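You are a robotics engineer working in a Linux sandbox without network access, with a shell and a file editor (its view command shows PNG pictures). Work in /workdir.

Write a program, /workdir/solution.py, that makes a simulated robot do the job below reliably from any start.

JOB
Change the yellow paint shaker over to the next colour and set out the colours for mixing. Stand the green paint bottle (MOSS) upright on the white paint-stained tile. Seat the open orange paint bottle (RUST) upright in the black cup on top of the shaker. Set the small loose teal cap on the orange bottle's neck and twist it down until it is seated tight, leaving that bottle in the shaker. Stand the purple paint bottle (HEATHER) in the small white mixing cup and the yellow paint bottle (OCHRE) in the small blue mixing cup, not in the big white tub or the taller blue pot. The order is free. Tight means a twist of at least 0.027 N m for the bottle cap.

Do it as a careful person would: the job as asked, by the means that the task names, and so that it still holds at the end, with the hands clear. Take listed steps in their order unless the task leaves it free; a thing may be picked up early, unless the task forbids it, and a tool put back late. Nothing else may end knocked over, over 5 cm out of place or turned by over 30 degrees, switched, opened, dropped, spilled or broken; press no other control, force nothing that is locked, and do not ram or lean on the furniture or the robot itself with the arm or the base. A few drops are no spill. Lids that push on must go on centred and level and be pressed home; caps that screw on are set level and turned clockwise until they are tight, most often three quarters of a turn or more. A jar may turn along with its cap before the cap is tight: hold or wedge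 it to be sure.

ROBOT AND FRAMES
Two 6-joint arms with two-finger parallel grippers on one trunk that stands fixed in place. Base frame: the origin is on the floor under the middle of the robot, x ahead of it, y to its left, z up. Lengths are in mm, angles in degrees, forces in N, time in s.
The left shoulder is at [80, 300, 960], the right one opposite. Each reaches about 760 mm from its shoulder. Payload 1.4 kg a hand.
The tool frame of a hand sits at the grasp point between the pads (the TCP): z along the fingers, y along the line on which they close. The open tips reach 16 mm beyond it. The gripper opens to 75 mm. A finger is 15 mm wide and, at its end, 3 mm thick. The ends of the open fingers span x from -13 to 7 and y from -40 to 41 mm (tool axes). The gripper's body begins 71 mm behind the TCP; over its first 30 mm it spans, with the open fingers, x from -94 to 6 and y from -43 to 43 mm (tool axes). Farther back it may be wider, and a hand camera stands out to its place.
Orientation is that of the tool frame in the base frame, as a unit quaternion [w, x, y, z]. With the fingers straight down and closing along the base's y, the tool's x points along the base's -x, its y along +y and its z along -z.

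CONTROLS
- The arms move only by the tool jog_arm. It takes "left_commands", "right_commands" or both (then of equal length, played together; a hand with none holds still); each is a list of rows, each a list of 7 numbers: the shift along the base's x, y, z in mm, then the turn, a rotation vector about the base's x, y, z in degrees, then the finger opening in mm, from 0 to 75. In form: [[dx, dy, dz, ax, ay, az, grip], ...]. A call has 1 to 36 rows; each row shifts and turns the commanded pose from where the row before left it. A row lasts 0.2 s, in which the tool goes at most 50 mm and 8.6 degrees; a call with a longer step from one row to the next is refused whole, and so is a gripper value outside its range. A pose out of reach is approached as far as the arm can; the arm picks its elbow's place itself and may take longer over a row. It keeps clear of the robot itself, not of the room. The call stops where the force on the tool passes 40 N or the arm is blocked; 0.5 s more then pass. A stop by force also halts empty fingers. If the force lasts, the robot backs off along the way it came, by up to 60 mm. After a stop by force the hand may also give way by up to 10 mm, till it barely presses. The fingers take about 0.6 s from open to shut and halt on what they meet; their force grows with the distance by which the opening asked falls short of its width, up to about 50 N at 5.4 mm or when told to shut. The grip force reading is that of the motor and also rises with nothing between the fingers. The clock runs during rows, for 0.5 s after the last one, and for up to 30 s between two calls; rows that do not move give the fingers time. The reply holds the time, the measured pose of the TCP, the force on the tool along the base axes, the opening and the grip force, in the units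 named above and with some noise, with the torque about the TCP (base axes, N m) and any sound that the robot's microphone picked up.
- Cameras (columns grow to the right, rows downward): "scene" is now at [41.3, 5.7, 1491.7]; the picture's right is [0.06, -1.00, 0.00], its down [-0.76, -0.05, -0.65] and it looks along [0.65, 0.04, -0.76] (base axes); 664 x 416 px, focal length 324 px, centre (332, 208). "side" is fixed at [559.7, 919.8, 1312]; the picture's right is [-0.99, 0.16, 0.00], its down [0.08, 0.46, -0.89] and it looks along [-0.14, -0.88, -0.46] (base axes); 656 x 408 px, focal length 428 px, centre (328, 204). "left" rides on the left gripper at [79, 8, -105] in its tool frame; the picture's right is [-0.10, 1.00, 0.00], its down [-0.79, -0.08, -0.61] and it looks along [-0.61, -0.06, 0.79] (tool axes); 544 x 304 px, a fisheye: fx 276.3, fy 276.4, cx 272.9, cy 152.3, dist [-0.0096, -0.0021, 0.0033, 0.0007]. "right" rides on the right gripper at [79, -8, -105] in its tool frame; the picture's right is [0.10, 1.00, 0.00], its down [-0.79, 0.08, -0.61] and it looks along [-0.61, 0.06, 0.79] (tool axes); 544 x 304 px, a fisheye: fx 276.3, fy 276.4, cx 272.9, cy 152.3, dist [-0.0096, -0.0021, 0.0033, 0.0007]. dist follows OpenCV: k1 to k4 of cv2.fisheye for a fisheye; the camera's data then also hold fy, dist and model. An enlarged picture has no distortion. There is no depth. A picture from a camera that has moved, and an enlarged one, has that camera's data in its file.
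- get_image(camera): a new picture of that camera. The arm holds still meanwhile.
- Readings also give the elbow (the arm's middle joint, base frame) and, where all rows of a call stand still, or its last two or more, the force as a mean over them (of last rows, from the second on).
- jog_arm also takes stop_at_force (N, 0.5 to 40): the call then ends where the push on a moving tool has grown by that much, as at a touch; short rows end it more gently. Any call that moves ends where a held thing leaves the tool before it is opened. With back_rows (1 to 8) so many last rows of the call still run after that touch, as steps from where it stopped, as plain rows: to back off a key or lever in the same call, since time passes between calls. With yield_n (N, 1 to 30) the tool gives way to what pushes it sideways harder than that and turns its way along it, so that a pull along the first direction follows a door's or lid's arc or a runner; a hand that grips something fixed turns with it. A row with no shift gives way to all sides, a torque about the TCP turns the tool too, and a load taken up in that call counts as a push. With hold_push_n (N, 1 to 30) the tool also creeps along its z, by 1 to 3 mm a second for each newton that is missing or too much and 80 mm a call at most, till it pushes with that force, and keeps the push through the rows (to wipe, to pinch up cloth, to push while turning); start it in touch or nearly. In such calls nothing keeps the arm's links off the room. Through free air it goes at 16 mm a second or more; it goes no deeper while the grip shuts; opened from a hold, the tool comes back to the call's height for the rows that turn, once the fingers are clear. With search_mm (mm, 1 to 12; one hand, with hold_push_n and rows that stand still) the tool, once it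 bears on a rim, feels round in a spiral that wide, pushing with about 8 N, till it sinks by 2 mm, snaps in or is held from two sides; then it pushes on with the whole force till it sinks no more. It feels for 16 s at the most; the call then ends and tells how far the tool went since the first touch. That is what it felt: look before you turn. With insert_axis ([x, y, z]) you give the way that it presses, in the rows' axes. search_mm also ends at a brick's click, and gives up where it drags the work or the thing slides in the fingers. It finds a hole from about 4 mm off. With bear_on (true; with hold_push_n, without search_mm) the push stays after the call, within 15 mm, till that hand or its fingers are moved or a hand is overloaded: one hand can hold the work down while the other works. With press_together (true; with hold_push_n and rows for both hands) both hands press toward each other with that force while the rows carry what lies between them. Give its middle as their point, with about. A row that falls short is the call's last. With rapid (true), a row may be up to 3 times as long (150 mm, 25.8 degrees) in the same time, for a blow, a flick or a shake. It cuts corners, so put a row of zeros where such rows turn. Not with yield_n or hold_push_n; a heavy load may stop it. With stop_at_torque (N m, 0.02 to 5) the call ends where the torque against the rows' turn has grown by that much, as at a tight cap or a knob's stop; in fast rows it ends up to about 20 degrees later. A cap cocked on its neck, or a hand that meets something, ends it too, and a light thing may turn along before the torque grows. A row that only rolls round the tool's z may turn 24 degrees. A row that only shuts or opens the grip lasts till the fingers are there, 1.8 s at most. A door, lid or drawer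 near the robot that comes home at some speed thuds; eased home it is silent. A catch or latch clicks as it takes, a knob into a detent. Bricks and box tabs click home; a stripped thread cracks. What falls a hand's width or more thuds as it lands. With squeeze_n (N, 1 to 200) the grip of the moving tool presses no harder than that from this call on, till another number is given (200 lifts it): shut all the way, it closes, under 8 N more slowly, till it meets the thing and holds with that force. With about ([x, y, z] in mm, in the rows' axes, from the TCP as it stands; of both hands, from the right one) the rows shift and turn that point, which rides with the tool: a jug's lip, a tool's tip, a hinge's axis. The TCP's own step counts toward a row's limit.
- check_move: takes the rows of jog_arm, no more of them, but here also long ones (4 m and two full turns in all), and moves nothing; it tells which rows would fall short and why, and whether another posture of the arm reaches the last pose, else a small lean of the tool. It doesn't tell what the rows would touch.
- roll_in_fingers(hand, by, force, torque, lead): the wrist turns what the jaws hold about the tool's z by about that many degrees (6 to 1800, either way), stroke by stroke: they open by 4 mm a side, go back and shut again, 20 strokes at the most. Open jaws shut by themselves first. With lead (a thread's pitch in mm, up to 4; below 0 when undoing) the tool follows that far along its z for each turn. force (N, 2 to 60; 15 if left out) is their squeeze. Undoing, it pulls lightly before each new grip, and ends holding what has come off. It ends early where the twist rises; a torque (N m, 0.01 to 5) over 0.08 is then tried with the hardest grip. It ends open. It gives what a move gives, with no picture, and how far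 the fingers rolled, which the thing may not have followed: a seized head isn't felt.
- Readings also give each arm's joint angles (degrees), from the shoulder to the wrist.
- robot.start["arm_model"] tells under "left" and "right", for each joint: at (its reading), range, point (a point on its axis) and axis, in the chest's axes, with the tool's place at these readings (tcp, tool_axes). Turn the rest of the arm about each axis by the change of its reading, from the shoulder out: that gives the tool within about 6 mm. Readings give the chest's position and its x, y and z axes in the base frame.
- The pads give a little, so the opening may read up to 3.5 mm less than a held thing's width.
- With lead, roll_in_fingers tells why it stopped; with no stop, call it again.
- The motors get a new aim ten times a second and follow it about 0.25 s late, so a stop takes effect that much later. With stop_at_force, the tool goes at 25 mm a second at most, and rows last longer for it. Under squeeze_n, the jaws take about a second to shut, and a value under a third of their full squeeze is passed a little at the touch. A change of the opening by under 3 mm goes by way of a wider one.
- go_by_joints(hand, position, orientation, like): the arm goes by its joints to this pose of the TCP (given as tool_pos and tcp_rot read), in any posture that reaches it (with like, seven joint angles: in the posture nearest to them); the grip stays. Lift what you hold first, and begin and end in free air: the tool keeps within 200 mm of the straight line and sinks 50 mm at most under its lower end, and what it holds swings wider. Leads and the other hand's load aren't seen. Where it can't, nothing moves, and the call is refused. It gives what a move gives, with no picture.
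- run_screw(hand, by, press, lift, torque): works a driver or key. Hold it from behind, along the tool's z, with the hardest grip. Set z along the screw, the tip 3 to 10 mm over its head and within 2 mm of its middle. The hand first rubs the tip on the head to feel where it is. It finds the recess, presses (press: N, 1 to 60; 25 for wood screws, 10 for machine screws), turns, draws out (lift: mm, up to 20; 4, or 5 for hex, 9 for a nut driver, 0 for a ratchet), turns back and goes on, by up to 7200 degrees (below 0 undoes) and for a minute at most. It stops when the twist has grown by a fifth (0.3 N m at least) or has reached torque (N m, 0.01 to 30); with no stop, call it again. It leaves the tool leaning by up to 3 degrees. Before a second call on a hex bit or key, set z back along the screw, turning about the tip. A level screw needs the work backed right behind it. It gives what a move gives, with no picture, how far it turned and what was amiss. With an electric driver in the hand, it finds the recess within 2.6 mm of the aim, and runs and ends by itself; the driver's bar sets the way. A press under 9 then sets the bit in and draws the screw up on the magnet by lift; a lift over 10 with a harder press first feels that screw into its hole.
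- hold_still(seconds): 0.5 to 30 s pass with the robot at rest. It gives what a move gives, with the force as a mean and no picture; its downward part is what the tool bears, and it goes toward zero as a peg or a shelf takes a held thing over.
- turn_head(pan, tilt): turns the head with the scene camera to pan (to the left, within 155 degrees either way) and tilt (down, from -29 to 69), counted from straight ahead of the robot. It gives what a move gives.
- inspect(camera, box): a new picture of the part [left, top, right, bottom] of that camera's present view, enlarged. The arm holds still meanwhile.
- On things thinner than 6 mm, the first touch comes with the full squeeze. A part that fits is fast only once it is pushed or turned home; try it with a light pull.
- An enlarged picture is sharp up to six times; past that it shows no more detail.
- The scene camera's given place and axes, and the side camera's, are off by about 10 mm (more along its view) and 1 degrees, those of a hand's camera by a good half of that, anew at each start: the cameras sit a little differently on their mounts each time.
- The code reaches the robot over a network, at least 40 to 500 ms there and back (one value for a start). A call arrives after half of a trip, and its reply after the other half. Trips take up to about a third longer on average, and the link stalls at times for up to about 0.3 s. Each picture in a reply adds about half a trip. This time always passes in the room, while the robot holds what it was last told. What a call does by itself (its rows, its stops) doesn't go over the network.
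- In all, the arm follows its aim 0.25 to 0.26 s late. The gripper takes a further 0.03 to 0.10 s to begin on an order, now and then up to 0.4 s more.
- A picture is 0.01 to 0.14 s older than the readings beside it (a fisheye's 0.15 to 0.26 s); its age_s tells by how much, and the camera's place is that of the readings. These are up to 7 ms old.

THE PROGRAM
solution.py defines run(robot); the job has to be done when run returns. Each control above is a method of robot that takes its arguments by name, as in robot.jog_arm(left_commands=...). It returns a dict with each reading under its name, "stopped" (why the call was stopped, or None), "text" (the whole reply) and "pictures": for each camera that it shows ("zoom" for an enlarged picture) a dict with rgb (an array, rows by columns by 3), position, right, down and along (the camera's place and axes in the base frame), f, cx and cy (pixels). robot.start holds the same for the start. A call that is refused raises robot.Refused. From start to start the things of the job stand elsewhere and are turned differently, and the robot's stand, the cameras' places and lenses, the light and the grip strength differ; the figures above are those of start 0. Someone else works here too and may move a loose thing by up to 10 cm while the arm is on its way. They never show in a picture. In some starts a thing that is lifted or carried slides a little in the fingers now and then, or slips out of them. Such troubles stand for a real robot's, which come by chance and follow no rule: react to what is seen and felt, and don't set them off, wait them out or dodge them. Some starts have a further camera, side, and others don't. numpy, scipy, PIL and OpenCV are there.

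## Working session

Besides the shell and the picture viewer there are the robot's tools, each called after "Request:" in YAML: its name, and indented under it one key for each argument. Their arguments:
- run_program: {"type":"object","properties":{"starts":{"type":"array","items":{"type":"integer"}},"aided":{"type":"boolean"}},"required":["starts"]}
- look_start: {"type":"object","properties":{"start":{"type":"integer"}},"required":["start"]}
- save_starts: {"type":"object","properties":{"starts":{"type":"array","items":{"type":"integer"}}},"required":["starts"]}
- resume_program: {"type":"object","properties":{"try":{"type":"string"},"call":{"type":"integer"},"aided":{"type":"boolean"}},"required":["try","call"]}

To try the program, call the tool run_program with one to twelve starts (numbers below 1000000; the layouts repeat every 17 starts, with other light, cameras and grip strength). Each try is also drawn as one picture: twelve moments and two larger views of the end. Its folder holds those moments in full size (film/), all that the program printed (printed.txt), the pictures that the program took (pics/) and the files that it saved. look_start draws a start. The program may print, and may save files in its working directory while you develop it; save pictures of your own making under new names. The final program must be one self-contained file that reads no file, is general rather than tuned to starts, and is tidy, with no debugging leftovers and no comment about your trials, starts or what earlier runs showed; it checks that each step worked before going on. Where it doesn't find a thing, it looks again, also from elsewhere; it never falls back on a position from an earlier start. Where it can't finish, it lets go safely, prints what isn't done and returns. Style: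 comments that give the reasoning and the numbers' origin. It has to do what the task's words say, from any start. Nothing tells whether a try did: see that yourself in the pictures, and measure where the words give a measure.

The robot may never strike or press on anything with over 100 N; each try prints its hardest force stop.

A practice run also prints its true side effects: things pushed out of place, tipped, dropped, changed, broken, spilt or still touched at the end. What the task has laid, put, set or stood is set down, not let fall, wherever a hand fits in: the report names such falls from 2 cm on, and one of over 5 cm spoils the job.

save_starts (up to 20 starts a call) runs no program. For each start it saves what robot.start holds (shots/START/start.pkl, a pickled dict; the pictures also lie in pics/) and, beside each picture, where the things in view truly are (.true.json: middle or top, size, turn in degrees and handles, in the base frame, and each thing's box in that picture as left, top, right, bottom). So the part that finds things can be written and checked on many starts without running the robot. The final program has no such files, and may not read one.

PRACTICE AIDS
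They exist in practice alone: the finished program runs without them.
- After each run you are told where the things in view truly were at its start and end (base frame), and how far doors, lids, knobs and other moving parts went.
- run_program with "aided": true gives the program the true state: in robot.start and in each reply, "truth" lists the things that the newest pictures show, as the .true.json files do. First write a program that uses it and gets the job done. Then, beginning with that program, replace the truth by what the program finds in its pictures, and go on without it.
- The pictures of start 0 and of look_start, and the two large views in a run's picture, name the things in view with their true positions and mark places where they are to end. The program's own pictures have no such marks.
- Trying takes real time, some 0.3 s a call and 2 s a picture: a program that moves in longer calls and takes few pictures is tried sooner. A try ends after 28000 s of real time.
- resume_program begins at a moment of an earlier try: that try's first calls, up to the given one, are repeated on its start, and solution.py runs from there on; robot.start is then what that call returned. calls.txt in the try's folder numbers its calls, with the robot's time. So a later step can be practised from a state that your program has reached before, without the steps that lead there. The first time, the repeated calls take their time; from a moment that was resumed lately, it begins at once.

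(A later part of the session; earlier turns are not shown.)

```bash
cd /workdir && cat src/e_rig.py src/f_scene.py
```

```text
# ---------------------------------------------------------------- the robot as a whole

class Rig:
    """Both arms and the cameras, calibrated against the bench."""

    FINGERTIP = np.array([5.5, 39.5, 16.0])  # the open tip's corner nearest the hand camera
    # 74 degrees of a hand camera: both tips with the bench beyond them, or with the bench below the camera.
    WIDE_BOX, NEAR_BOX = [102, 52, 442, 252], [102, 0, 442, 200]
    WOOD_RGB = np.array([180.0, 140.0, 100.0])  # the bench in neutral light

    def __init__(self, robot):
        self.robot = robot
        self.arms = [Arm(self, "left"), Arm(self, "right")]
        self.left, self.right = self.arms
        self.head_error = np.zeros(6)
        self.gains = {}
        self.map = self.bench_area = self.whole_scene = None

    def call(self, control, **arguments):
        try:
            reply = getattr(self.robot, control)(**arguments)
        except self.robot.Refused as refusal:
            raise Setback(f"the robot refused {control}: {refusal}") from None
        for arm in self.arms:
            if arm.side + "_tool_pos" in reply:
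                arm.note(reply)
        return reply

    def enlarge(self, camera, box):
        reply = self.robot.inspect(camera=camera, box=[float(edge) for edge in box])
        view = View(reply["pictures"]["zoom"], camera)
        view.gain = self.gains.get(camera, view.gain)
        view.screens = [part for arm in self.arms for part in arm.parts()]
        return view

    def head_view(self, box):
        view = self.enlarge("scene", box)
        view.pose = view.told @ nudge(self.head_error)
        return view

    def turn_head(self, pan, tilt):
        self.call("turn_head", pan=pan, tilt=tilt)
        self.call("hold_still", seconds=0.5)
        rows, columns = self.robot.start["pictures"]["scene"]["rgb"].shape[:2]
        self.whole_scene = self.head_view([0, 0, columns, rows])

    def survey(self, span=(-560, 640)):
        """The part of the bench that the arms reach, stitched from fourfold enlargements."""
        whole = self.whole_scene
        size = np.array(whole.rgb.shape[1::-1])
        corners = whole.project([[x, y, BENCH] for x in (270, 950) for y in span])
        low, high = np.clip(corners.min(0), 0, size).round(), np.clip(corners.max(0), 0, size).round()
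        tile = size // 4
        counts = np.ceil((high - low) / (tile - 2)).astype(int)
        return stitch([self.head_view([u, v, u + tile[0], v + tile[1]])
                       for v in np.linspace(low[1], high[1] - tile[1], counts[1]).round()
                       for u in np.linspace(low[0], high[0] - tile[0], counts[0]).round()])

    def head_close_up(self, point, radius):
        whole = self.whole_scene
        size = np.array(whole.rgb.shape[1::-1])
        # More than sixfold shows no more detail.
        half = size / 2 * max(1 / 6, 2 * radius * whole.f / np.linalg.norm(point - whole.eye) / size[1])
        middle = np.clip(whole.project(point), half, size - half)
        return self.head_view([*(middle - half), *(middle + half)])

    def hand_picture(self, arm, box):
        view = self.enlarge(arm.side, box)
        arm.pass_through(arm.read_angles(view.told @ np.linalg.inv(arm.mount)))
        view.pose = arm.camera_pose(arm.error)
        return view

    def hand_view(self, arm):
        """A wide picture from a hand; where it shows enough grain it also trims the arm's pose."""
        view = self.hand_picture(arm, self.NEAR_BOX)
        tool, camera = arm.pose[:3, 3], view.pose
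        if self.map.register(view, tool, (1.5, 0.08), (8, 3)):
            trace("reg", arm.side, transform(view.pose, seen_from(camera, tool)) - tool)
            arm.learn(transform(view.pose, seen_from(camera, tool)), tool, 0.3 ** 2 * np.eye(3))
            view.pose = arm.camera_pose(arm.error)
        else:
            trace("reg failed", arm.side)
        return view

    def hand_close_up(self, arm, point, radius):
        lens = self.robot.start["pictures"][arm.side]
        local = seen_from(arm.camera_pose(arm.error), point)
        # A fisheye's radius grows with the angle; its small distortion doesn't matter for aiming.
        off_axis = np.arctan2(np.hypot(*local[:2]), local[2])
        middle = [lens["cx"], lens["cy"]] + lens["f"] * off_axis * unit(local[:2])
        half = min(140, lens["f"] * radius / np.linalg.norm(local))
        middle = np.clip(middle, half, np.array(lens["rgb"].shape[1::-1]) - half)
        view = self.hand_picture(arm, [*(middle - half), *(middle + half)])
        # Things of known size and place come out 1.2 % too large in these pictures.
        view.pose = shifted(view.pose, 0.012 * (point - view.eye))
        return view

    # -- calibration

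    def rest_angles(self, arm):
        """Swung out to the side, beside the bench and out of the head's view."""
        return arm.read_angles(make_pose([120, 560 * arm.outward, BENCH + 215], hand_axes(70 * arm.outward, 10)))

    def at_rest(self, arm):
        return np.abs(arm.angles - self.rest_angles(arm)).max() < 4

    def swing_aside(self, arm):
        """From wherever it is, lift a hand over all the paint things and take it to its rest."""
        pose = arm.read_pose(arm.angles)
        rise = max(0, BENCH + 200 - pose[2, 3])
        # The wrist can point straight down only low or near, so the hand draws back as it rises.
        back = unit((arm.shoulder - pose[:3, 3]) * [1, 1, 0])
        high = arm.read_angles(shifted(pose, rise * (UP + 0.6 * back)))
        arm.follow([np.clip(high, *arm.limits.T), self.rest_angles(arm)])

    def lookouts(self, arm):
        """Lead a hand over its half of the bench, halting for pictures, and back to its rest."""
        # Distance, swing inward, height, then the hand's own yaw and pitch: varied, so
        # that each joint's error shows by itself, and 50 mm above the loaded shaker.
        for far, swing, high, yaw, pitch in ((370, -10, 190, 0, 5), (420, -5, 200, 50, 30),
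                                             (560, 5, 215, 0, 50), (440, 15, 195, -50, 30),
                                             (400, 25, 250, 0, 25), (430, 30, 190, 55, 25),
                                             (550, 42, 200, -10, 42), (450, 38, 190, -40, 25)):
            heading = -swing * arm.outward
            place = arm.shoulder * [1, 1, 0] + turn([0, 0, heading]) @ [far, 0, BENCH + high]
            arm.follow([arm.read_angles(make_pose(place, hand_axes(heading - yaw * arm.outward, pitch)))], 40)
            yield
        arm.follow([self.rest_angles(arm)], 40)

    def further_views(self):
        """Views from elsewhere: of the bench's far left end, and from the hands of what the head cannot see."""
        self.turn_head(40, 45)
        view = self.survey((500, 1000))
        self.turn_head(0, 50)
        yield view
        for arm in self.arms:
            yield from [self.hand_view(arm) for _ in self.lookouts(arm)]

    def calibrate(self):
        """Find the true poses of the head camera and the arms. Returns a survey of the bench."""
        self.turn_head(0, 50)
        survey = self.survey()
        self.map = GrainMap(survey)
        shots, tips = [], {}
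        for arm in self.arms:
            views = []
            for _ in self.lookouts(arm):
                view = self.hand_picture(arm, self.WIDE_BOX)
                views.append(view)
                # Until the head's tilt is known the map is a little warped, so no pose fits it closely.
                matches = self.map.register(view, view.eye, (20, 5), (50, 8, 3), 10)
                if matches:
                    shots.append((arm, arm.angles + arm.slack, view.pose, matches))
            tips[arm] = self.fingertips(arm, views)
            trace("calibration shots", arm.side, sum(shot[0] is arm for shot in shots))
            if sum(shot[0] is arm for shot in shots) < 4:
                raise Setback(f"the {arm.side} hand's camera does not recognise the bench")
            self.gains[arm.side] = self.white_balance(views)
        self.gains["scene"] = self.white_balance([survey])
        self.fit_errors(shots, tips)
        for view in (survey, self.whole_scene):
            view.pose, view.gain = view.told @ nudge(self.head_error), self.gains["scene"]
        # Only the bench's own grain lines up from two viewpoints; that of the floor does not.
        rays = seen_from(self.map.camera, np.vstack([places for *_, (_, places, _) in shots]))
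        self.bench_area = Delaunay(meet_level(survey.pose, rays, BENCH)[:, :2])
        self.map = GrainMap(survey)
        return survey

    def white_balance(self, views):
        """Gains that give the bench's wood the same colour in every camera and light."""
        points, samples = self.map.points[::8, ::8][self.map.wood[::8, ::8]], []
        for view in views:
            pixels = view.project(points)
            u, v = pixels[view.contains(pixels)].astype(int).T
            samples.append(view.rgb[v, u])
        samples = np.vstack(samples).astype(float)
        samples = samples[samples[:, 0] > 0.6 * np.percentile(samples[:, 0], 80)]  # not the fingers
        return self.WOOD_RGB / np.median(samples, axis=0)

    def fingertips(self, arm, views):
        """Rays to both open fingertips: the points of what is dark in all pictures."""
        brightest = np.sort([view.rgb[..., 0] for view in views], axis=0)[-2]
        brightest = cv2.resize(brightest, None, fx=4, fy=4, interpolation=cv2.INTER_CUBIC)
        view, rays = views[0], []
        for side in (-1, 1):
            tip = transform(np.linalg.inv(arm.mount), self.FINGERTIP * [1, side, 1])
            corner = (4 * (view.centre + view.f * tip[:2] / tip[2] - 70)).astype(int)
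            window = brightest[corner[1]:corner[1] + 600, corner[0]:corner[0] + 560]
            _, dark = cv2.threshold(window, 0, 1, cv2.THRESH_BINARY_INV | cv2.THRESH_OTSU)
            _, labels, stats, _ = cv2.connectedComponentsWithStats(dark)
            finger = np.argwhere(labels == 1 + stats[1:, cv2.CC_STAT_AREA].argmax())[:, ::-1]
            finger = (finger + corner + 0.5) / 4 - 0.5
            along = finger @ unit(arm.mount[2, :2])
            rays.append(view.rays(finger[along > along.max() - 1].mean(0))[:2])
        return np.array(rays)

    def fit_errors(self, shots, tips):
        """One least-squares fit of the head's and both arms' errors to all that was seen."""
        head, terms = self.map.camera, []
        for arm, q, camera, (rays, places, weights) in shots:
            # The arm model is good to 0.3 mm and 0.05 degrees. That error is common to all
            # of a picture's matches, so it is whitened out rather than counted for each.
            misfit = grain_misfit(camera, rays, places, weights).ravel()
            common = np.array([grain_misfit(camera @ nudge(step), rays, places, weights).ravel() - misfit
                               for step in np.diag([0.3] * 3 + [0.05] * 3)]).T
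            basis, sizes, _ = np.linalg.svd(common, full_matrices=False)
            terms.append((arm, q, rays, transform(np.linalg.inv(head), places), places[:, 2], weights,
                          basis, 1 - 1 / np.sqrt(1 + sizes ** 2)))

        def split(x):
            return dict(zip(self.arms, x[6:].reshape(2, -1)))

        def residuals(x):
            errors, parts = split(x), []
            mounts = {arm: arm.camera_mount(errors[arm]) for arm in self.arms}
            for arm, q, rays, head_rays, heights, weights, basis, shrink in terms:
                places = meet_level(head @ nudge(x), head_rays, heights)
                r = grain_misfit(arm.modelled_pose(q, errors[arm]) @ mounts[arm], rays, places, weights).ravel()
                parts.append(r - basis @ (shrink * (r @ basis)))
            for arm in self.arms:
                local = transform(np.linalg.inv(mounts[arm]), self.FINGERTIP * [[1, -1, 1], [1, 1, 1]])
                parts.append((local[:, :2] / local[:, 2:] - tips[arm]).ravel() / 0.0015)
            return np.concatenate(parts)

        x, doubt = solve(residuals, np.r_[10, 10, 20, 1, 1, 1, Arm.ERROR_SPREAD, Arm.ERROR_SPREAD], 5, 6.0)
        self.head_error = x[:6]
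        for arm, own in split(np.arange(len(x))).items():
            arm.error, arm.doubt = x[own], doubt[np.ix_(own, own)]
            trace("calibrated", arm.side, arm.error)
        trace("head", x[:6], "rms", residuals(x).std(), "tips", residuals(x)[-8:])


# ---------------------------------------------------------------- the things and where they are

# A way to hold a thing: the point of its axis at this height lies so deep between the
# fingertips, where the thing is so wide. A tip is 13 mm wide, so at a depth of 6.5 its
# corners reach 9 mm beyond that point: just short of a bottle's shoulder or of the bench.
Grip = namedtuple("Grip", "height depth width")
BODY_GRIPS = [Grip(34, 13, 25), Grip(34, 6.5, 25)]
NECK_GRIP = Grip(61, 6.5, 17.3)
CAP_GRIPS = [Grip(11.7, 6.5, 17.3), Grip(7.5, 3.5, 17.3)]


class Thing:
    """One of the job's things. Its pose is that of the middle of its foot; None if held or not found."""

    def __init__(self, name, colour, shape, floor=None, room=None, grips=(), fallen=()):
        self.name, self.colour, self.shape = name, colour, shape
        self.floor, self.room = floor, room  # how high, and how far off its axis, another thing stands on it
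        self.grips, self.fallen = grips, fallen  # the latter: the tilts at which it lies after a fall
        self.pose = None
        self.set_down = True  # false from a lift on, and so after a slip

    @property
    def middle(self):
        return transform(self.pose, self.shape.middle)

    @property
    def seat(self):
        return self.pose @ make_pose(self.floor * UP)

    def bears(self, thing):
        if self.pose is None or thing.pose is None or self.floor is None:
            return False
        foot = seen_from(self.seat, thing.pose[:3, 3])
        return np.hypot(*foot[:2]) < self.room and abs(foot[2]) < 6


class Scene:
    """What stands where on the bench, as last seen."""

    def __init__(self, rig):
        self.rig = rig
        self.shaker = Thing("shaker", "yellow", SHAKER, SHAKER_FLOOR, 7)
        self.tile = Thing("tile", "white", Tile(), Tile.height, 30)
        self.white_cup, self.blue_cup = (Thing(colour + " cup", colour, cup_shape(colour), CUP_FLOOR, 10)
                                         for colour in ("white", "blue"))
        self.green, self.purple, self.yellow = (
            Thing(colour + " bottle", colour, bottle_shape(colour, True), grips=[*BODY_GRIPS, NECK_GRIP], fallen=[90])
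            for colour in ("green", "purple", "yellow"))
        self.orange = Thing("orange bottle", "orange", bottle_shape("orange", False), CAP_SEAT + THREAD_PITCH, 6,
                            BODY_GRIPS, [90])
        self.cap = Thing("cap", "teal", CAP, grips=CAP_GRIPS, fallen=[90, 110, 180])
        # Large things come first, so that no part of one is taken for a smaller thing.
        self.things = [self.shaker, self.tile, self.white_cup, self.blue_cup,
                       self.green, self.purple, self.yellow, self.orange, self.cap]
        self.clutter = np.zeros((0, 3))

    def placed(self, *left_out):
        return [thing for thing in self.things if thing.pose is not None and thing not in left_out]

    def riders(self, holder):
        return [thing for thing in self.placed(holder) if holder.bears(thing)]

    def missing(self):
        held = [arm.load for arm in self.rig.arms]
        return [thing for thing in self.things if thing.pose is None and thing not in held]

    def well_inside(self, places):
        """Which places are 35 mm or more within the part of the bench that is known."""
        return (self.rig.bench_area.find_simplex((places[:, None] + around(35, 35))[..., :2]) >= 0).all(1)

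    def screens(self, thing):
        held = [(arm.load.shape, arm.load_pose) for arm in self.rig.arms if arm.load not in (None, thing)]
        return held + [(other.shape, other.pose) for other in self.placed(thing)]

    def blotted(self, view):
        """The view with the things already found painted over as bench."""
        bare = copy(view)
        bare.colours = view.colours.astype(np.uint8)
        for thing in self.placed():
            points = transform(thing.pose, thing.shape.cloud)
            if seen_from(view.pose, points)[:, 2].min() > 30:
                outline = cv2.convexHull(view.project(points).round().astype(np.int32))
                cv2.fillConvexPoly(bare.colours, outline, COLOUR_NAMES.index("wood"))
        return bare

    # -- single things

    def refit(self, thing, guess, views):
        """How well the pictures bear out the best pose within 8 mm of a guess, and that pose."""
        shape, screens, shifts = thing.shape, self.screens(thing), around(8, 2)
        views = [view for view in views if share_in_sight(shape, guess, view, screens) > 0.25]
        if not views:
            return 0.0, None
        spin = 8 * (thing is self.tile or 45 < tilt_of(guess) < 135)
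        level, leaning = [3, 3, 0, 0, 0, spin], [3, 3, 1.5, 8, 8, spin]
        best = fit_shape(shape, guess, views, level, screens, reaches=(1.5, 1))
        if best[0] < shape.CONVINCING + 0.35:
            scores = sum(likeness(shape, guess, view, shifts, screens) for view in views)
            best = max(best, fit_shape(shape, shifted(guess, shifts[scores.argmax()]), views, level, screens), key=first)
        if thing.grips and best[0] < 1.5:  # it may lean, if that explains the pictures clearly better
            evidence, pose = fit_shape(shape, best[1], views, leaning, screens)
            best = max(best, (evidence - 0.15, pose), key=first)
        return best

    def confirm(self, thing, view):
        """Whether the head sees the thing about where it was; None if that place is out of its sight."""
        evidence, pose = self.refit(thing, thing.pose, [view])
        if pose is None:
            trace("confirm", thing.name, "out of sight")
            return None
        trace("confirm", thing.name, evidence, pose[:3, 3] - thing.pose[:3, 3], tilt_of(pose), share_in_sight(thing.shape, pose, view))
        # Where a thing is expected, look-alikes are no concern. Half hidden by an arm, it is placed too poorly.
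        if evidence >= Shape.CONVINCING and share_in_sight(thing.shape, pose, view) > 0.7:
            thing.pose = pose
        return bool(evidence >= Shape.CONVINCING)

    def steer_by(self, thing, arm):
        """Whether a hand sees the thing where the head has placed it. If so, that tells where the hand is."""
        view = self.rig.hand_view(arm)
        shape, screens = thing.shape, self.screens(thing)
        shifts = around(6, 1.5) @ view.pose[:3, :3].T
        scores = likeness(shape, thing.pose, view, shifts, screens) - 0.005 * np.linalg.norm(shifts, axis=1)
        evidence, pose = max((fit_shape(shape, shifted(thing.pose, shift), [view], [2, 2, 2, 0, 0, 0], screens, (2, 1))
                              for shift in (0 * UP, shifts[scores.argmax()])), key=first)
        miss, sight = pose[:3, 3] - thing.pose[:3, 3], unit(thing.middle - view.eye)
        trace("steer by", thing.name, evidence, miss - miss @ sight * sight, miss @ sight, share_in_sight(shape, pose, view, screens))
        if evidence >= Shape.CONVINCING:  # one picture tells little along its line of sight
            arm.learn(thing.middle, thing.middle + miss, 0.4 ** 2 * np.eye(3) + 3 ** 2 * np.outer(sight, sight))
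        return evidence >= Shape.CONVINCING

    def sees(self, thing, arm, with_head=True):
        """Whether the head or a hand finds the thing where it was: someone may have moved it."""
        by_head = with_head and self.confirm(thing, self.rig.head_close_up(thing.middle, 70))
        return self.steer_by(thing, arm) or by_head or (not with_head and self.sees(thing, arm))

    def must_see(self, thing, arm, with_head=True):
        if not self.sees(thing, arm, with_head):
            raise Setback(f"the {thing.name} is not where it was")

    def guesses(self, thing, view, fallen):
        """The likeliest places of a thing in one view, standing or fallen: each a likeness and a pose."""
        shape, bare, found = thing.shape, self.blotted(view), []
        places = grid(np.arange(250, 900, 4), np.arange(-700, 1000, 4), [BENCH])
        if self.tile.pose is not None:
            on_tile = np.abs(seen_from(self.tile.pose, places)).max(1) < Tile.radius
            places[on_tile, 2] += Tile.height
        headings = range(0, 360, 15) if fallen else range(0, 90, 9) if thing is self.tile else [0]
        for heading, tilt in product(headings, thing.fallen if fallen else [0]):
            pose = resting(shape, heading, tilt)
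            found += search(shape, thing.colour, bare, places + pose[:3, 3], pose[:3, :3])
        for holder in self.placed(self.tile) if thing.grips else ():
            if holder.floor is not None:
                for heading, tilt in product(range(0, 360, 30), (10, 20)) if fallen else [(0, 0)]:
                    pose = holder.seat @ resting(shape, heading, tilt)
                    places = transform(pose, around(4, 2))
                    found += search(shape, thing.colour, view, places, pose[:3, :3], self.screens(thing))
        return [guess for guess in sorted(found, key=first)[-5:] if guess[0] > 0.25]

    def seek(self, thing, views):
        """Search the views for a thing wherever it may be."""
        thing.pose, options = None, [(thing.shape.CONVINCING, None)]
        for fallen in (False, True):
            # From one side a lying bottle may just pass for a standing one.
            if max(options, key=first)[0] < thing.shape.CONVINCING + 0.3:
                options += [self.refit(thing, guess, views)
                            for view in views for _, guess in self.guesses(thing, view, fallen)]
        thing.pose = max(options, key=first)[1]
        trace("seek", thing.name, np.array([o[0] for o in options[1:]]), None if thing.pose is None else (thing.pose[:3, 3], round(tilt_of(thing.pose))))

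    # -- the whole bench

    def update(self, view):
        """Check all things against a view of the bench, and seek those that are not where they were."""
        for thing in self.placed():
            if self.confirm(thing, view) is False:
                thing.pose = None
        # A thing that another partly hides may convince only once that other one is known.
        while missing := self.missing():
            for thing in missing:
                self.seek(thing, [view])
            if self.missing() == missing:
                break

    def map_clutter(self, survey):
        """Bound all else on the bench: it is no taller than the view is blocked above its foot."""
        blocked = ~np.isin(self.blotted(survey).colours, [COLOUR_NAMES.index("wood"), COLOUR_NAMES.index("mat")])
        # Stains, sticks, brushes and the fringes of known things are under 19 pixels (15 mm) wide.
        blocked = cv2.morphologyEx(blocked.astype(np.uint8), cv2.MORPH_OPEN, np.ones((19, 19), np.uint8))
        cells, size = self.rig.map.points[::8, ::8], np.array(blocked.shape[::-1])
        solid = (self.rig.bench_area.find_simplex(cells[..., :2]) >= 0) & survey.shows(cells)
        layers = []
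        for height in range(0, 320, 8):
            u, v = np.clip(survey.project(cells + height * UP), 0, size - 1).astype(int).transpose(2, 0, 1)
            solid = solid & (blocked[v, u] > 0)
            layers.append(solid)
        level, i, j = np.nonzero(layers & ~binary_erosion(layers))
        self.clutter = cells[i, j] + 8 * level[:, None] * UP
```

```bash
cd /workdir && cat src/a_geometry.py src/c_shapes.py; cat src/dev.py build.sh world.py
```

```text
"""Change the paint shaker over to RUST and set the other colours out for mixing.

Units are mm, degrees, N and s. A pose is a 4 x 4 matrix in the base frame.
"""
from collections import namedtuple
from contextlib import suppress
from copy import copy
from functools import cached_property, partial
from itertools import combinations, groupby, product
from operator import itemgetter

import cv2
import numpy as np
from scipy.ndimage import binary_erosion, gaussian_filter1d, grey_closing, maximum_filter1d
from scipy.spatial import ConvexHull, Delaunay, KDTree
from scipy.spatial.transform import Rotation

# The bench top is the level from which all heights are counted. The calibration
# moves cameras and arms to agree with it, so the figure is only a first guess.
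BENCH = 800.0
UP = np.array([0.0, 0.0, 1.0])
first = itemgetter(0)


class Setback(Exception):
    """A step did not work; the job takes a fresh look and tries again."""


# ---------------------------------------------------------------- geometry

def turn(vector):
    return Rotation.from_rotvec(vector, degrees=True).as_matrix()


def turn_vector(matrix):
    return Rotation.from_matrix(matrix).as_rotvec(degrees=True)


def unit(v):
    return v / np.linalg.norm(v, axis=-1, keepdims=True)


def make_pose(position, rotation=np.eye(3)):
    position = np.asarray(position, float)
    pose = np.zeros(np.broadcast_shapes(position.shape[:-1], rotation.shape[:-2]) + (4, 4))
    pose[..., :3, :3], pose[..., :3, 3], pose[..., 3, 3] = rotation, position, 1
    return pose


def nudge(six):
    """The pose for a small shift and turn."""
    return make_pose(six[:3], turn(six[3:6]))


def shifted(pose, by):
    return make_pose(by) @ pose


def turned_about(pose, point, vector):
    return make_pose(point, turn(vector)) @ make_pose(-np.asarray(point)) @ pose


def transform(pose, points):
    return np.asarray(points) @ pose[:3, :3].T + pose[:3, 3]


def seen_from(pose, points):
    return (np.asarray(points) - pose[:3, 3]) @ pose[:3, :3]


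def hand_axes(yaw, pitch):
    """Tool axes with level jaws: the fingers lean by pitch from straight down, toward yaw."""
    return turn([0, 0, yaw]) @ turn([0, -pitch, 0]) @ np.diag([-1.0, 1.0, -1.0])


def tilt_of(pose, axis=UP):
    return np.degrees(np.arccos(np.clip(pose[:3, 2] @ axis, -1, 1)))


def stood_like(pose, target):
    """A pose with its origin and z axis on the target's, turned no more than that takes."""
    axis = unit(np.cross(pose[:3, 2], target[:3, 2]) + 1e-12)
    return make_pose(target[:3, 3], turn(axis * tilt_of(pose, target[:3, 2])) @ pose[:3, :3])


def grid(xs, ys, zs=(0,)):
    return np.array(np.meshgrid(xs, ys, zs, indexing="ij"), float).reshape(3, -1).T


def around(reach, step):
    """Level shifts of up to `reach` to all sides."""
    steps = np.arange(-reach, reach + 0.1, step)
    return grid(steps, steps)


def solve(residuals, spread, rounds=4, outlier=2.5):
    """Robust Gauss-Newton for parameters that are a priori 0 +- spread.

    The residuals come in standard deviations; those beyond `outlier` lose
    their weight. Returns the parameters and their covariance.
    """
    spread = np.asarray(spread, float)
    y, eye = np.zeros(len(spread)), np.eye(len(spread))
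    for k in range(rounds):
        r = residuals(y * spread)
        jacobian = np.array([residuals((y + 1e-4 * e) * spread) - r for e in eye]).T / 1e-4
        scale = max(outlier, 3 * np.median(np.abs(r))) if k < rounds - 1 else outlier
        weighted = jacobian.T / (1 + (r / scale) ** 2)
        normal = weighted @ jacobian + eye
        y -= np.linalg.solve(normal, weighted @ r + y)
    return y * spread, np.linalg.inv(normal) * np.outer(spread, spread)



# ---------------------------------------------------------------- shapes

class Shape:
    """A thing turned on a lathe: nodes of (height, radius, colour up to the next node).

    The nodes run from the middle of the foot, up the outside, to the axis again.
    """

    # Likeness plus agreement (see below): the true things come to 1.3 or more in good light,
    # the best look-alikes on the bench to 0.95.
    CONVINCING = 1.05

    def __init__(self, *nodes, hollow=False):
        self.nodes, self.hollow = nodes, hollow
        self.z, self.r = np.array([node[:2] for node in nodes], float).T
        self.colours = np.array([COLOUR_NAMES.index(node[2]) for node in nodes[:-1]])
        self.normals = unit(np.c_[np.diff(self.z), -np.diff(self.r)])  # (outward, up)
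        self.lengths = np.hypot(np.diff(self.z), np.diff(self.r))
        self.height, self.radius = self.z.max(), self.r.max()
        self.middle, self.size = UP * self.height / 2, np.hypot(self.height / 2, self.radius)
        self.skin, self.cloud = self.sample(self.radius / 4), self.sample(4.0)[0]

    def raised(self, by):
        return [(z + by, *rest) for z, *rest in self.nodes[1:]]

    def spots(self, k, along, angles):
        """Points on the k-th band, at a fraction along it and an angle round the axis."""
        along, angles = np.broadcast_arrays(along, angles)
        z, r = (v[k] + along.ravel() * (v[k + 1] - v[k]) for v in (self.z, self.r))
        return np.c_[r * np.cos(angles.ravel()), r * np.sin(angles.ravel()), z]

    def sample(self, step):
        """Evenly spread points of the surface, with their normals and colours."""
        points, bands = [], []
        for k, length in enumerate(self.lengths):
            for along in evenly(length / step):
                radius = self.r[k] + along * (self.r[k + 1] - self.r[k])
                points.append(self.spots(k, along, 2 * np.pi * evenly(2 * np.pi * radius / step)))
                bands += [k] * len(points[-1])
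        points, normals = np.vstack(points), self.normals[bands]
        return points, np.c_[unit(points[:, :2]) * normals[:, :1], normals[:, 1]], self.colours[bands]

    def hides(self, points, eye):
        """Whether the shape stands between each point and the eye."""
        sight = unit(eye - points)
        start = np.maximum(1.0, ((self.middle - points) * sight).sum(1, keepdims=True) - self.size)
        steps = start + np.arange(0, 2 * self.size, 0.5)
        probes = points[:, None] + sight[:, None] * steps[..., None]
        top = self.z.argmax() + 1
        depth = np.interp(probes[..., 2], self.z[1:top], self.r[1:top], -1, -1) - np.hypot(*probes.T[:2]).T
        return ((depth > 0.1) & (depth < (1.2 if self.hollow else np.inf))).any(1)

    def face(self, eye):
        """The skin's points that an eye sees, their colours and their shares of the sight."""
        points, normals, colours = self.skin
        share = (normals * unit(eye - points)).sum(1)
        seen = share > 0.3
        seen[seen] = ~self.hides(points[seen], eye)
        return points[seen], colours[seen], share[seen]

    def edges(self, eye):
        """The outline and the borders between colours that an eye sees.

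        Returns points, directions along the edge, and the colours to the edge's
        left and right as the eye sees it (-1 for whatever lies behind).
        """
        heading, distance = np.arctan2(eye[1], eye[0]), np.hypot(*eye[:2])
        outward, up = self.normals.T
        # A band faces the eye within this angle of the heading, or beyond it on a cup's inside.
        cosine = (self.r[:-1] - up * (eye[2] - self.z[:-1]) / (outward + 1e-9)) / distance
        limit, step, found = np.arccos(np.clip(cosine, -1, 1)), np.sqrt(self.radius) / 3, []

        def faces(k, angles):
            return (np.abs(angles) < limit[k]) == (outward[k] >= 0)

        for k, length in enumerate(self.lengths):
            for side in (-1, 1) if abs(cosine[k]) < 1 and outward[k] > 0 else ():
                along = evenly(length / step)
                points, onward = (self.spots(k, along + d, heading + side * limit[k]) for d in (0, side))
                found.append((points, unit(onward - points), [self.colours[k], -1]))
            if k > 0:
                angles = 2 * np.pi * (evenly(2 * np.pi * self.r[k] / step) - 0.5)
                sides = np.where([faces(k, angles), faces(k - 1, angles)], self.colours[[k, k - 1], None], -1).T
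                border = sides[:, 0] != sides[:, 1]
                points, sides = self.spots(k, 0, heading + angles[border]), sides[border]
                found.append((points, np.cross(UP, points) / self.r[k], sides))
        points, directions = (np.vstack([part[i] for part in found]) for i in (0, 1))
        sides = np.vstack([np.broadcast_to(part[2], (len(part[0]), 2)) for part in found])
        seen = ~self.hides(points, eye)
        return points[seen], directions[seen], sides[seen]


class Tile:
    """The square tile; it answers the same questions as a Shape."""

    height, radius, size = 6.5, 49.3, 71.0
    middle, cloud = UP * height / 2, around(50, 5) + height * UP
    CONVINCING = 1.35  # a corner of the white wall comes to 1.27

    def hides(self, points, eye):
        return np.zeros(len(points), bool)

    def face(self, eye):
        points = self.cloud[np.abs(self.cloud[:, :2]).max(1) == 45]  # the stains lie farther in
        return points, np.full(len(points), COLOUR_NAMES.index("white")), np.ones(len(points))

    def edges(self, eye):
        """The top's rim. On the near sides it borders on the tile's own flank, so no colour marks it."""
        found = []
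        for outward, along in product(np.array([[1, 0, 0], [0, 1, 0], [-1, 0, 0], [0, -1, 0]]), range(-45, 46, 5)):
            direction = np.cross(UP, outward)
            found.append((self.radius * outward + self.height * UP + along * direction, direction,
                          [COLOUR_NAMES.index("white") if eye @ outward < self.radius else -1, -1]))
        return tuple(map(np.array, zip(*found)))


def evenly(count):
    """The middles of about `count` equal parts of 0..1."""
    count = max(1, round(count))
    return (np.arange(count) + 0.5) / count


# The profiles are measured in side-on pictures from a calibrated hand camera.
CAP = Shape((0, 0, "teal"), (0, 8.6, "teal"), (9.6, 8.65, "teal"), (13.5, 5.5, "teal"), (21.9, 4.15, "teal"),
            (21.9, 0))
CAP_SEAT = 51.0  # the height of a tight cap's rim over the bottle's foot
THREAD_PITCH = 2.0  # a loose cap stands that much higher, and is tight after one turn
SHAKER = Shape((2.8, 0, "yellow"), (2.8, 49.9, "yellow"), (34.5, 47.1, "yellow"), (56, 30.2, "yellow"),
               (56, 8, "black"), (60, 8, "black"), (60, 17.7, "black"), (71.3, 20.8, "black"),
               (73.2, 18.8, "black"), (73.2, 0))
SHAKER_FLOOR, CUP_FLOOR = 66.0, 3.0


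def bottle_shape(colour, capped):
    body = [(0, 0, colour), (0, 11, colour), (1.5, 12.2, colour), (3.5, 12.5, "white"), (6.5, 12.6, colour),
            (10, 12.7, "white"), (18.2, 12.7, "black"), (21.3, 12.4, colour), (41.3, 12.3, "white"),
            (45, 12.15, "white"), (48.7, 10.3, "white")]
    nozzle = [(50.5, 6.5, "white"), (55.3, 6.6, "white"), (55.3, 3.9, "white"), (68.6, 1.5, "white"), (68.6, 0)]
    return Shape(*body, *(CAP.raised(CAP_SEAT) if capped else nozzle))


def cup_shape(colour):
    return Shape((0, 0, colour), (0, 18.4, colour), (42.3, 23.8, colour), (42.3, 22.7, colour),
                 (CUP_FLOOR, 17.4, colour), (CUP_FLOOR, 0), hollow=True)


def height_of(shape, pose):
    """Of a shape's lowest point, over the bench."""
    return transform(pose, shape.cloud)[:, 2].min() - BENCH


def resting(shape, heading, tilt):
    """The pose of a shape that leans by `tilt` toward `heading` and rests on the level of the origin."""
    rotation = turn([0, 0, heading]) @ turn([0, tilt, 0])
    return make_pose(-UP * min(0, (shape.cloud @ rotation[2]).min()), rotation)


class Solid:
    """A convex part of the robot."""

    def __init__(self, corners):
        corners = np.array(corners, float)
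        self.middle = corners.mean(0)
        self.size = np.linalg.norm(corners - self.middle, axis=1).max()
        self.planes = np.unique(ConvexHull(corners).equations.round(5), axis=0)
        on = np.abs(self.heights(corners)) < 0.01
        self.rim = np.vstack([np.linspace(corners[a], corners[b], 2 + int(np.linalg.norm(corners[a] - corners[b]) / 8))
                              for a, b in combinations(range(len(corners)), 2) if (on[a] & on[b]).sum() >= 2])

    @classmethod
    def box(cls, *spans):
        return cls(list(product(*spans)))

    def heights(self, points):
        return points @ self.planes[:, :3].T + self.planes[:, 3]

    def distances(self, points):
        """Never more than the true distances; below zero inside."""
        return self.heights(points).max(-1)

    def hides(self, points, eye):
        """Whether the line from each point to the eye is, somewhere, behind all the faces."""
        near, far = self.heights(points), self.heights(eye)
        crossing = near / (near - far + 1e-9)
        enters = np.where(near >= far, crossing, 0).max(-1, initial=0.01)
        return (enters < np.where(near < far, crossing, 1).min(-1, initial=0.9)) & (far.max() > 20)


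# ---------------------------------------------------------------- finding shapes in pictures

def edge_probes(shape, pose, view, screens=()):
    """The edges that the view should show: points, pixels, pixels a mm to their right, colours."""
    points, directions, sides = shape.edges(seen_from(pose, view.eye))
    seen = view.shows(transform(pose, points), screens)
    placed = transform(pose, points[seen])
    pixels = view.project(placed)
    along = unit(view.project(transform(pose, (points + 0.1 * directions)[seen])) - pixels)
    scale = view.f / seen_from(view.pose, placed)[:, 2:]
    return points[seen], pixels, along[:, ::-1] * [-1, 1] * scale, sides[seen]


def share_in_sight(shape, pose, view, screens=()):
    points, _, share = shape.face(seen_from(pose, view.eye))
    return share @ view.shows(transform(pose, points), screens) / share.sum()


def likeness(shape, pose, view, shifts=np.zeros((1, 3)), screens=()):
    """For each shift of the pose, up to 1: the shape's colours are there, and end where it ends."""
    points, colours, share = shape.face(seen_from(pose, view.eye))
    points = transform(pose, points)
    share = share * view.shows(points, screens) / share.sum()
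    rim, _, right, sides = edge_probes(shape, pose, view, screens)
    outline = (sides < 0).sum(1) == 1
    if share.sum() < 0.15 or outline.sum() < 8:
        return np.zeros(len(shifts))
    inside = (view.colours_at(view.project(points + shifts[:, None])) == colours) @ share / share.sum()
    beyond = view.project(transform(pose, rim) + shifts[:, None]) + right * np.where(sides[:, 1:] < 0, 3, -3)
    return inside - 0.7 * (view.colours_at(beyond) == sides.max(1))[:, outline].mean(1)


def find_edges(shape, pose, view, reach, screens=(), by_colour=True):
    """Seek each edge up to `reach` mm to its sides.

    Returns what edge_probes does, but for the colours: how far to the right the edge was found, or NaN.
    """
    points, pixels, right, sides = edge_probes(shape, pose, view, screens)
    if len(points) == 0:
        return points, pixels, right, np.zeros(0)
    step = np.clip(0.4 / np.linalg.norm(right, axis=1).mean(), 0.05, 0.3)
    aside = round(2.5 / step)  # gloss discolours the last millimetre or two before an outline
    across = np.arange(-round(reach / step) - aside, round(reach / step) + aside + 1) * step
    lines = (pixels[:, None] + right[:, None] * across[:, None]).astype(np.float32)
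    rgb = np.exp(cv2.remap(view.tones, lines, None, cv2.INTER_LINEAR))
    strength = np.linalg.norm(gaussian_filter1d(rgb, 2, axis=1, order=1), axis=2)
    strength *= (strength >= np.roll(strength, 1, 1)) & (strength >= np.roll(strength, -1, 1))
    strength, colours = strength[:, aside:-aside], view.colours_at(lines)
    for side, sign in ((sides[:, :1], 1), (sides[:, 1:], -1)) if by_colour else ():
        count = np.cumsum(colours == side, axis=1)  # each colour must be on its own side
        excess = sign * (2 * count[:, aside:-aside] - count[:, :-2 * aside] - count[:, 2 * aside:]) / aside
        strength *= np.where(side < 0, sides.max(1, keepdims=True) >= 0, np.clip(4 * excess - 0.6, 0, 1))
    return points, pixels, right, np.where(strength.max(1) > 0.8, across[aside + strength.argmax(1)], np.nan)


def agreement(shape, pose, views, screens=()):
    """The share of the shape's edges that the pictures show within 0.6 mm; by chance under a third."""
    misses = np.concatenate([find_edges(shape, pose, view, 2.0, screens, False)[3] for view in views])
    return (np.abs(misses) < 0.65).sum() / max(len(misses), 20)


def fit_shape(shape, pose, views, spread, screens, reaches=(5, 3, 1.5, 1), frame=None):
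    """Move a pose until the shape's edges lie on those in the views. Returns the evidence for it, and the pose.

    `spread` tells how far it may be off, as shifts and turns in the axes of `frame`. From afar
    the colours tell the edges apart; within 1 mm any edge will do, also one in deep shade.
    """
    frame = make_pose(transform(pose, shape.middle)) if frame is None else frame
    free = np.flatnonzero(spread)
    local = np.linalg.inv(frame) @ pose

    def moved(x):
        return frame @ nudge(x @ np.eye(6)[free]) @ local

    def residuals(x):
        misses = np.concatenate([
            ((view.project(transform(moved(x), points)) - pixels) * right).sum(1) / (right ** 2).sum(1) - found
            for view, (points, pixels, right, found) in zip(views, edges)])
        return misses[np.isfinite(misses)] / 0.2  # mm by which an edge and the profiles are uncertain

    for reach in reaches:
        edges = [find_edges(shape, pose, view, reach, screens, reach > 1) for view in views]
        if sum(np.isfinite(found).sum() for *_, found in edges) < 10:
            break
        pose = moved(solve(residuals, np.array(spread, float)[free], 6, 1.5 * reach)[0])
    colours = np.mean([likeness(shape, pose, view, screens=screens) for view in views])
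    return colours + agreement(shape, pose, views, screens), pose


def find_in_hand(shape, was, hand, view, screens):
    """Find a shape between flat pads, where it can only slide along them and swing."""
    fits = [fit_shape(shape, was, [view], [0.5] * 6, screens, (1, 1), hand)]
    if fits[0][0] < 1.45:
        slides = grid(np.arange(-16, 17, 2), [0], np.arange(-16, 17, 2)) @ hand[:3, :3].T
        guesses = []
        for swing in range(-60, 61, 10):
            pose = turned_about(was, transform(hand, [0, 0, 8]), swing * hand[:3, 1])
            scores = likeness(shape, pose, view, slides, screens)
            guesses.append((scores.max() - 0.002 * abs(swing), shifted(pose, slides[scores.argmax()])))
        fits += [fit_shape(shape, guess, [view], [3, 0.5, 3, 1, 4, 1], screens, frame=hand)
                 for _, guess in [(0, was), *sorted(guesses, key=first)[-4:]]]
    # Leaning toward a camera and away from it look alike, so a change has to be clearly better.
    return max(fits, key=lambda fit: fit[0] - 0.005 * tilt_of(fit[1], was[:3, 2])
               - 0.03 * min(4, np.linalg.norm((fit[1] - was)[:3, 3])))


def search(shape, colour, view, places, rotation, screens=()):
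    """The likeliest of many places for a shape of mainly this colour: each a likeness and a pose."""
    spine = np.linspace(0, shape.height, 6)[:, None] * rotation[:, 2]
    pixels = view.project(places[:, None] + spine)
    places = places[(view.contains(pixels) & (view.colours_at(pixels) == COLOUR_NAMES.index(colour))).any(1)]
    # Within a hand's width a shape looks much the same, so its outline is worked out once.
    plots = (places - places.min(0, initial=np.inf)) // max(80, 3 * shape.radius) @ [1, 100, 0]
    for plot in np.unique(plots):
        near = places[plots == plot]
        scores = likeness(shape, make_pose(near.mean(0), rotation), view, near - near.mean(0), screens)
        yield scores.max(), make_pose(near[scores.argmax()], rotation)

import pickle as _pickle, time as _time, traceback as _tb
np.set_printoptions(suppress=True, linewidth=220, precision=2)
_REC = []; _SEEN = set()
def trace(*a):
    t = next((r['time_s'] for _, _, r in reversed(_REC) if isinstance(r, dict) and 'time_s' in r), 0)
    n = sum(1 for c, _, r in _REC if c == 'inspect')
    with open('notes.txt', 'a') as f:
        print(f'[{len(_REC)} {t:.0f}s]', ' '.join(' '.join((f'{x:.2f}' if isinstance(x, float) else str(x)).split()) for x in a), file=f)
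class Recorder:
    def __init__(s, robot):
        s._r = robot; s.start = robot.start; s.Refused = robot.Refused; s._old = []
        if globals().get('RESUME') and 'replay' not in vars(robot):
            import sys; sys.path.insert(0, '/workdir'); import replay
            s.start, old = replay.load(RESUME[0]); s._old = old[:RESUME[1]]; s._withpic = replay.withpic
    def __getattr__(s, name):
        def f(**k):
            try:
                if len(_REC) < len(s._old):
                    c, _, r = s._old[len(_REC)]; assert c == name, ('diverged', len(_REC), c, name)
                    if isinstance(r, str): raise s.Refused(r)
                    r = s._withpic(0, 0, r)
                else: r = getattr(s._r, name)(**k)
            except s.Refused as e:
                _REC.append((name, k, str(e))); trace('REFUSED', name, e); raise
            _REC.append((name, k, r))
            if 'truth' in r and name == 'inspect':
                t = r['truth']; t = t['things'] if isinstance(t, dict) else t
                now = [f"{x['name'].split()[-1]}{[int(c) for c in x['centre']]}t{x['tilt']}y{x['yaw']:.0f}".replace(' ', '') for x in t if x['name'] in ('paint bottle', 'bottle cap', 'mixing cup', 'palette tile', 'paint shaker') and 'centre' in x]
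                new = [x for x in now if x not in _SEEN]; _SEEN.update(now)
                if new: trace('   TRUTH', *new)
            for key in r:
                if 'sound' in key or 'heard' in key or 'short' in key: trace('REPLY', key, r[key])
            if r.get('stopped'): trace('STOPPED', r['stopped'])
            return r
        return f
_run = run
def run(robot):
    R = Recorder(robot)
    try: _run(R)
    except Exception: trace(_tb.format_exc()); raise
    finally:
        if 'replay' not in vars(robot):
            slim = [(c, k, {**r, 'pictures': {n: {a: b for a, b in p.items() if a != 'rgb'} for n, p in r['pictures'].items()}} if isinstance(r, dict) else r) for c, k, r in _REC]
            _pickle.dump((R.start, slim), open('rec.pkl', 'wb'))
#!/bin/bash
# usage: build.sh [experiment file]   (development build, with recording)
cd /workdir; cat src/[a-z]_*.py $1 src/dev.py > solution.py; python3 -m py_compile solution.py
# a job frozen after its first look, for offline planning tests
import replay,pickle,os,types,numpy as np
S=replay.module(quiet=True); np.set_printoptions(precision=1,suppress=True,linewidth=200)
def job(run):
    f=f'/workdir/runs/{run}/world.pkl'; R=replay.Replay(run); J=S.Job(R); R.rec=R.rec if not os.path.exists(f) else []
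    if not os.path.exists(f):
        for arm in J.rig.arms: J.rig.swing_aside(arm)
        J.look(J.rig.calibrate())
        pickle.dump(([a.error for a in J.rig.arms],[t.pose for t in J.scene.things],J.scene.clutter,J.rig.bench_area,J.rig.whole_scene.eye),open(f,'wb'))
    E,P,J.scene.clutter,J.rig.bench_area,eye=pickle.load(open(f,'rb')); J.rig.whole_scene=types.SimpleNamespace(eye=eye)
    for a,e in zip(J.rig.arms,E): a.error=e; a.angles=J.rig.rest_angles(a)
    for t,p in zip(J.scene.things,P): t.pose=p
    return J
def loud(): S.trace=lambda *a:print(' '.join(' '.join((f'{x:.2f}' if isinstance(x,float) else str(x)).split()) for x in a))
```

```bash
cd /workdir && cat ed.py && cat t_settle.py && cat t_settle2.py && cat slides.py && ls runs | tail -15
```

```text
def sub(f,a,b):
    f='/workdir/src/'+[x for x in __import__('os').listdir('/workdir/src') if x.startswith(f+'_') or x==f+'.py'][0]
    s=open(f).read(); assert s.count(a)==1,(f,s.count(a),a); open(f,'w').write(s.replace(a,b))
import replay,sys,os,numpy as np,pickle,collections
np.set_printoptions(precision=2,suppress=True,linewidth=200)
def one(run):
    S=replay.module(f'/workdir/runs/{run}/solution.py',quiet=True); os.chdir('/tmp')
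    R=replay.Replay(run); job=S.Job(R); out=[]; last={}
    ea=S.Arm.eased
    def eased(aim,goal): last['v']=(aim.copy(),goal.copy()); return ea(aim,goal)
    S.Arm.eased=staticmethod(eased); se=S.Arm.send
    def send(self,aims,**o):
        b=self.angles.copy(); v=last.pop('v',None); se(self,aims,**o)
        if v: out.append((R.i,self.side,len(aims),b,v[0],v[1],self.angles.copy()))
    S.Arm.send=send
    try: job.work()
    except replay.Done: pass
    pickle.dump(out,open(f'/workdir/runs/{run}/settle.pkl','wb'))
for r in sys.argv[1:]: one(r)
import pickle,glob,sys,numpy as np
np.set_printoptions(precision=2,suppress=True,linewidth=200)
D=sum((pickle.load(open(f,'rb')) for f in glob.glob(f'runs/{sys.argv[1]}*/settle.pkl')),[])
for name,sel in (('settle',[d for d in D if d[2]==3]),('glide',[d for d in D if 3<d[2]<12])):
  print(name,len(sel))
  b,a,g,e=[np.array([d[k] for d in sel]) for k in (3,4,5,6)]
  for j in range(6):
    w=g[:,j]-b[:,j]; got=(e[:,j]-b[:,j])*np.sign(w); o=[]
    for lo,hi in ((.03,.15),(.15,.3),(.3,.6),(.6,1.5),(1.5,9)):
        m=(abs(w)>lo)&(abs(w)<hi)
        if m.sum()>5: o.append(f'{lo}: n{m.sum()} {np.percentile((got-abs(w))[m],[10,50,90])}')
    m=abs(w)<1e-9
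    print(j,*o,'idle',np.percentile(abs(e[m,j]-b[m,j]),[50,90]) if m.sum() else '')
import sys,re,glob,numpy as np
for f in sorted(sum((glob.glob(f'runs/{p}*/notes.txt') for p in sys.argv[1:]),[])):
    prev=''
    for l in open(f):
        m=re.search(r'in hand (\w+).* \[([^\]]*)\] (\S+) (\S+)$',l)
        if m and prev==m[1] and (np.linalg.norm(np.array(m[2].split(),float))>2 or float(m[3])>3 or abs(float(m[4])-gap)>0.7): print(f[5:-10],l.strip()[:110],gap)
        if m: prev=m[1]; gap=float(m[4])
        if 'gripped' in l: prev=''
014_start4
014_start5
014_start6
015_start10
015_start7
015_start8
016_start10
016_start11
016_start12
016_start13
016_start14
016_start15
016_start16
016_start3
016_start6
```

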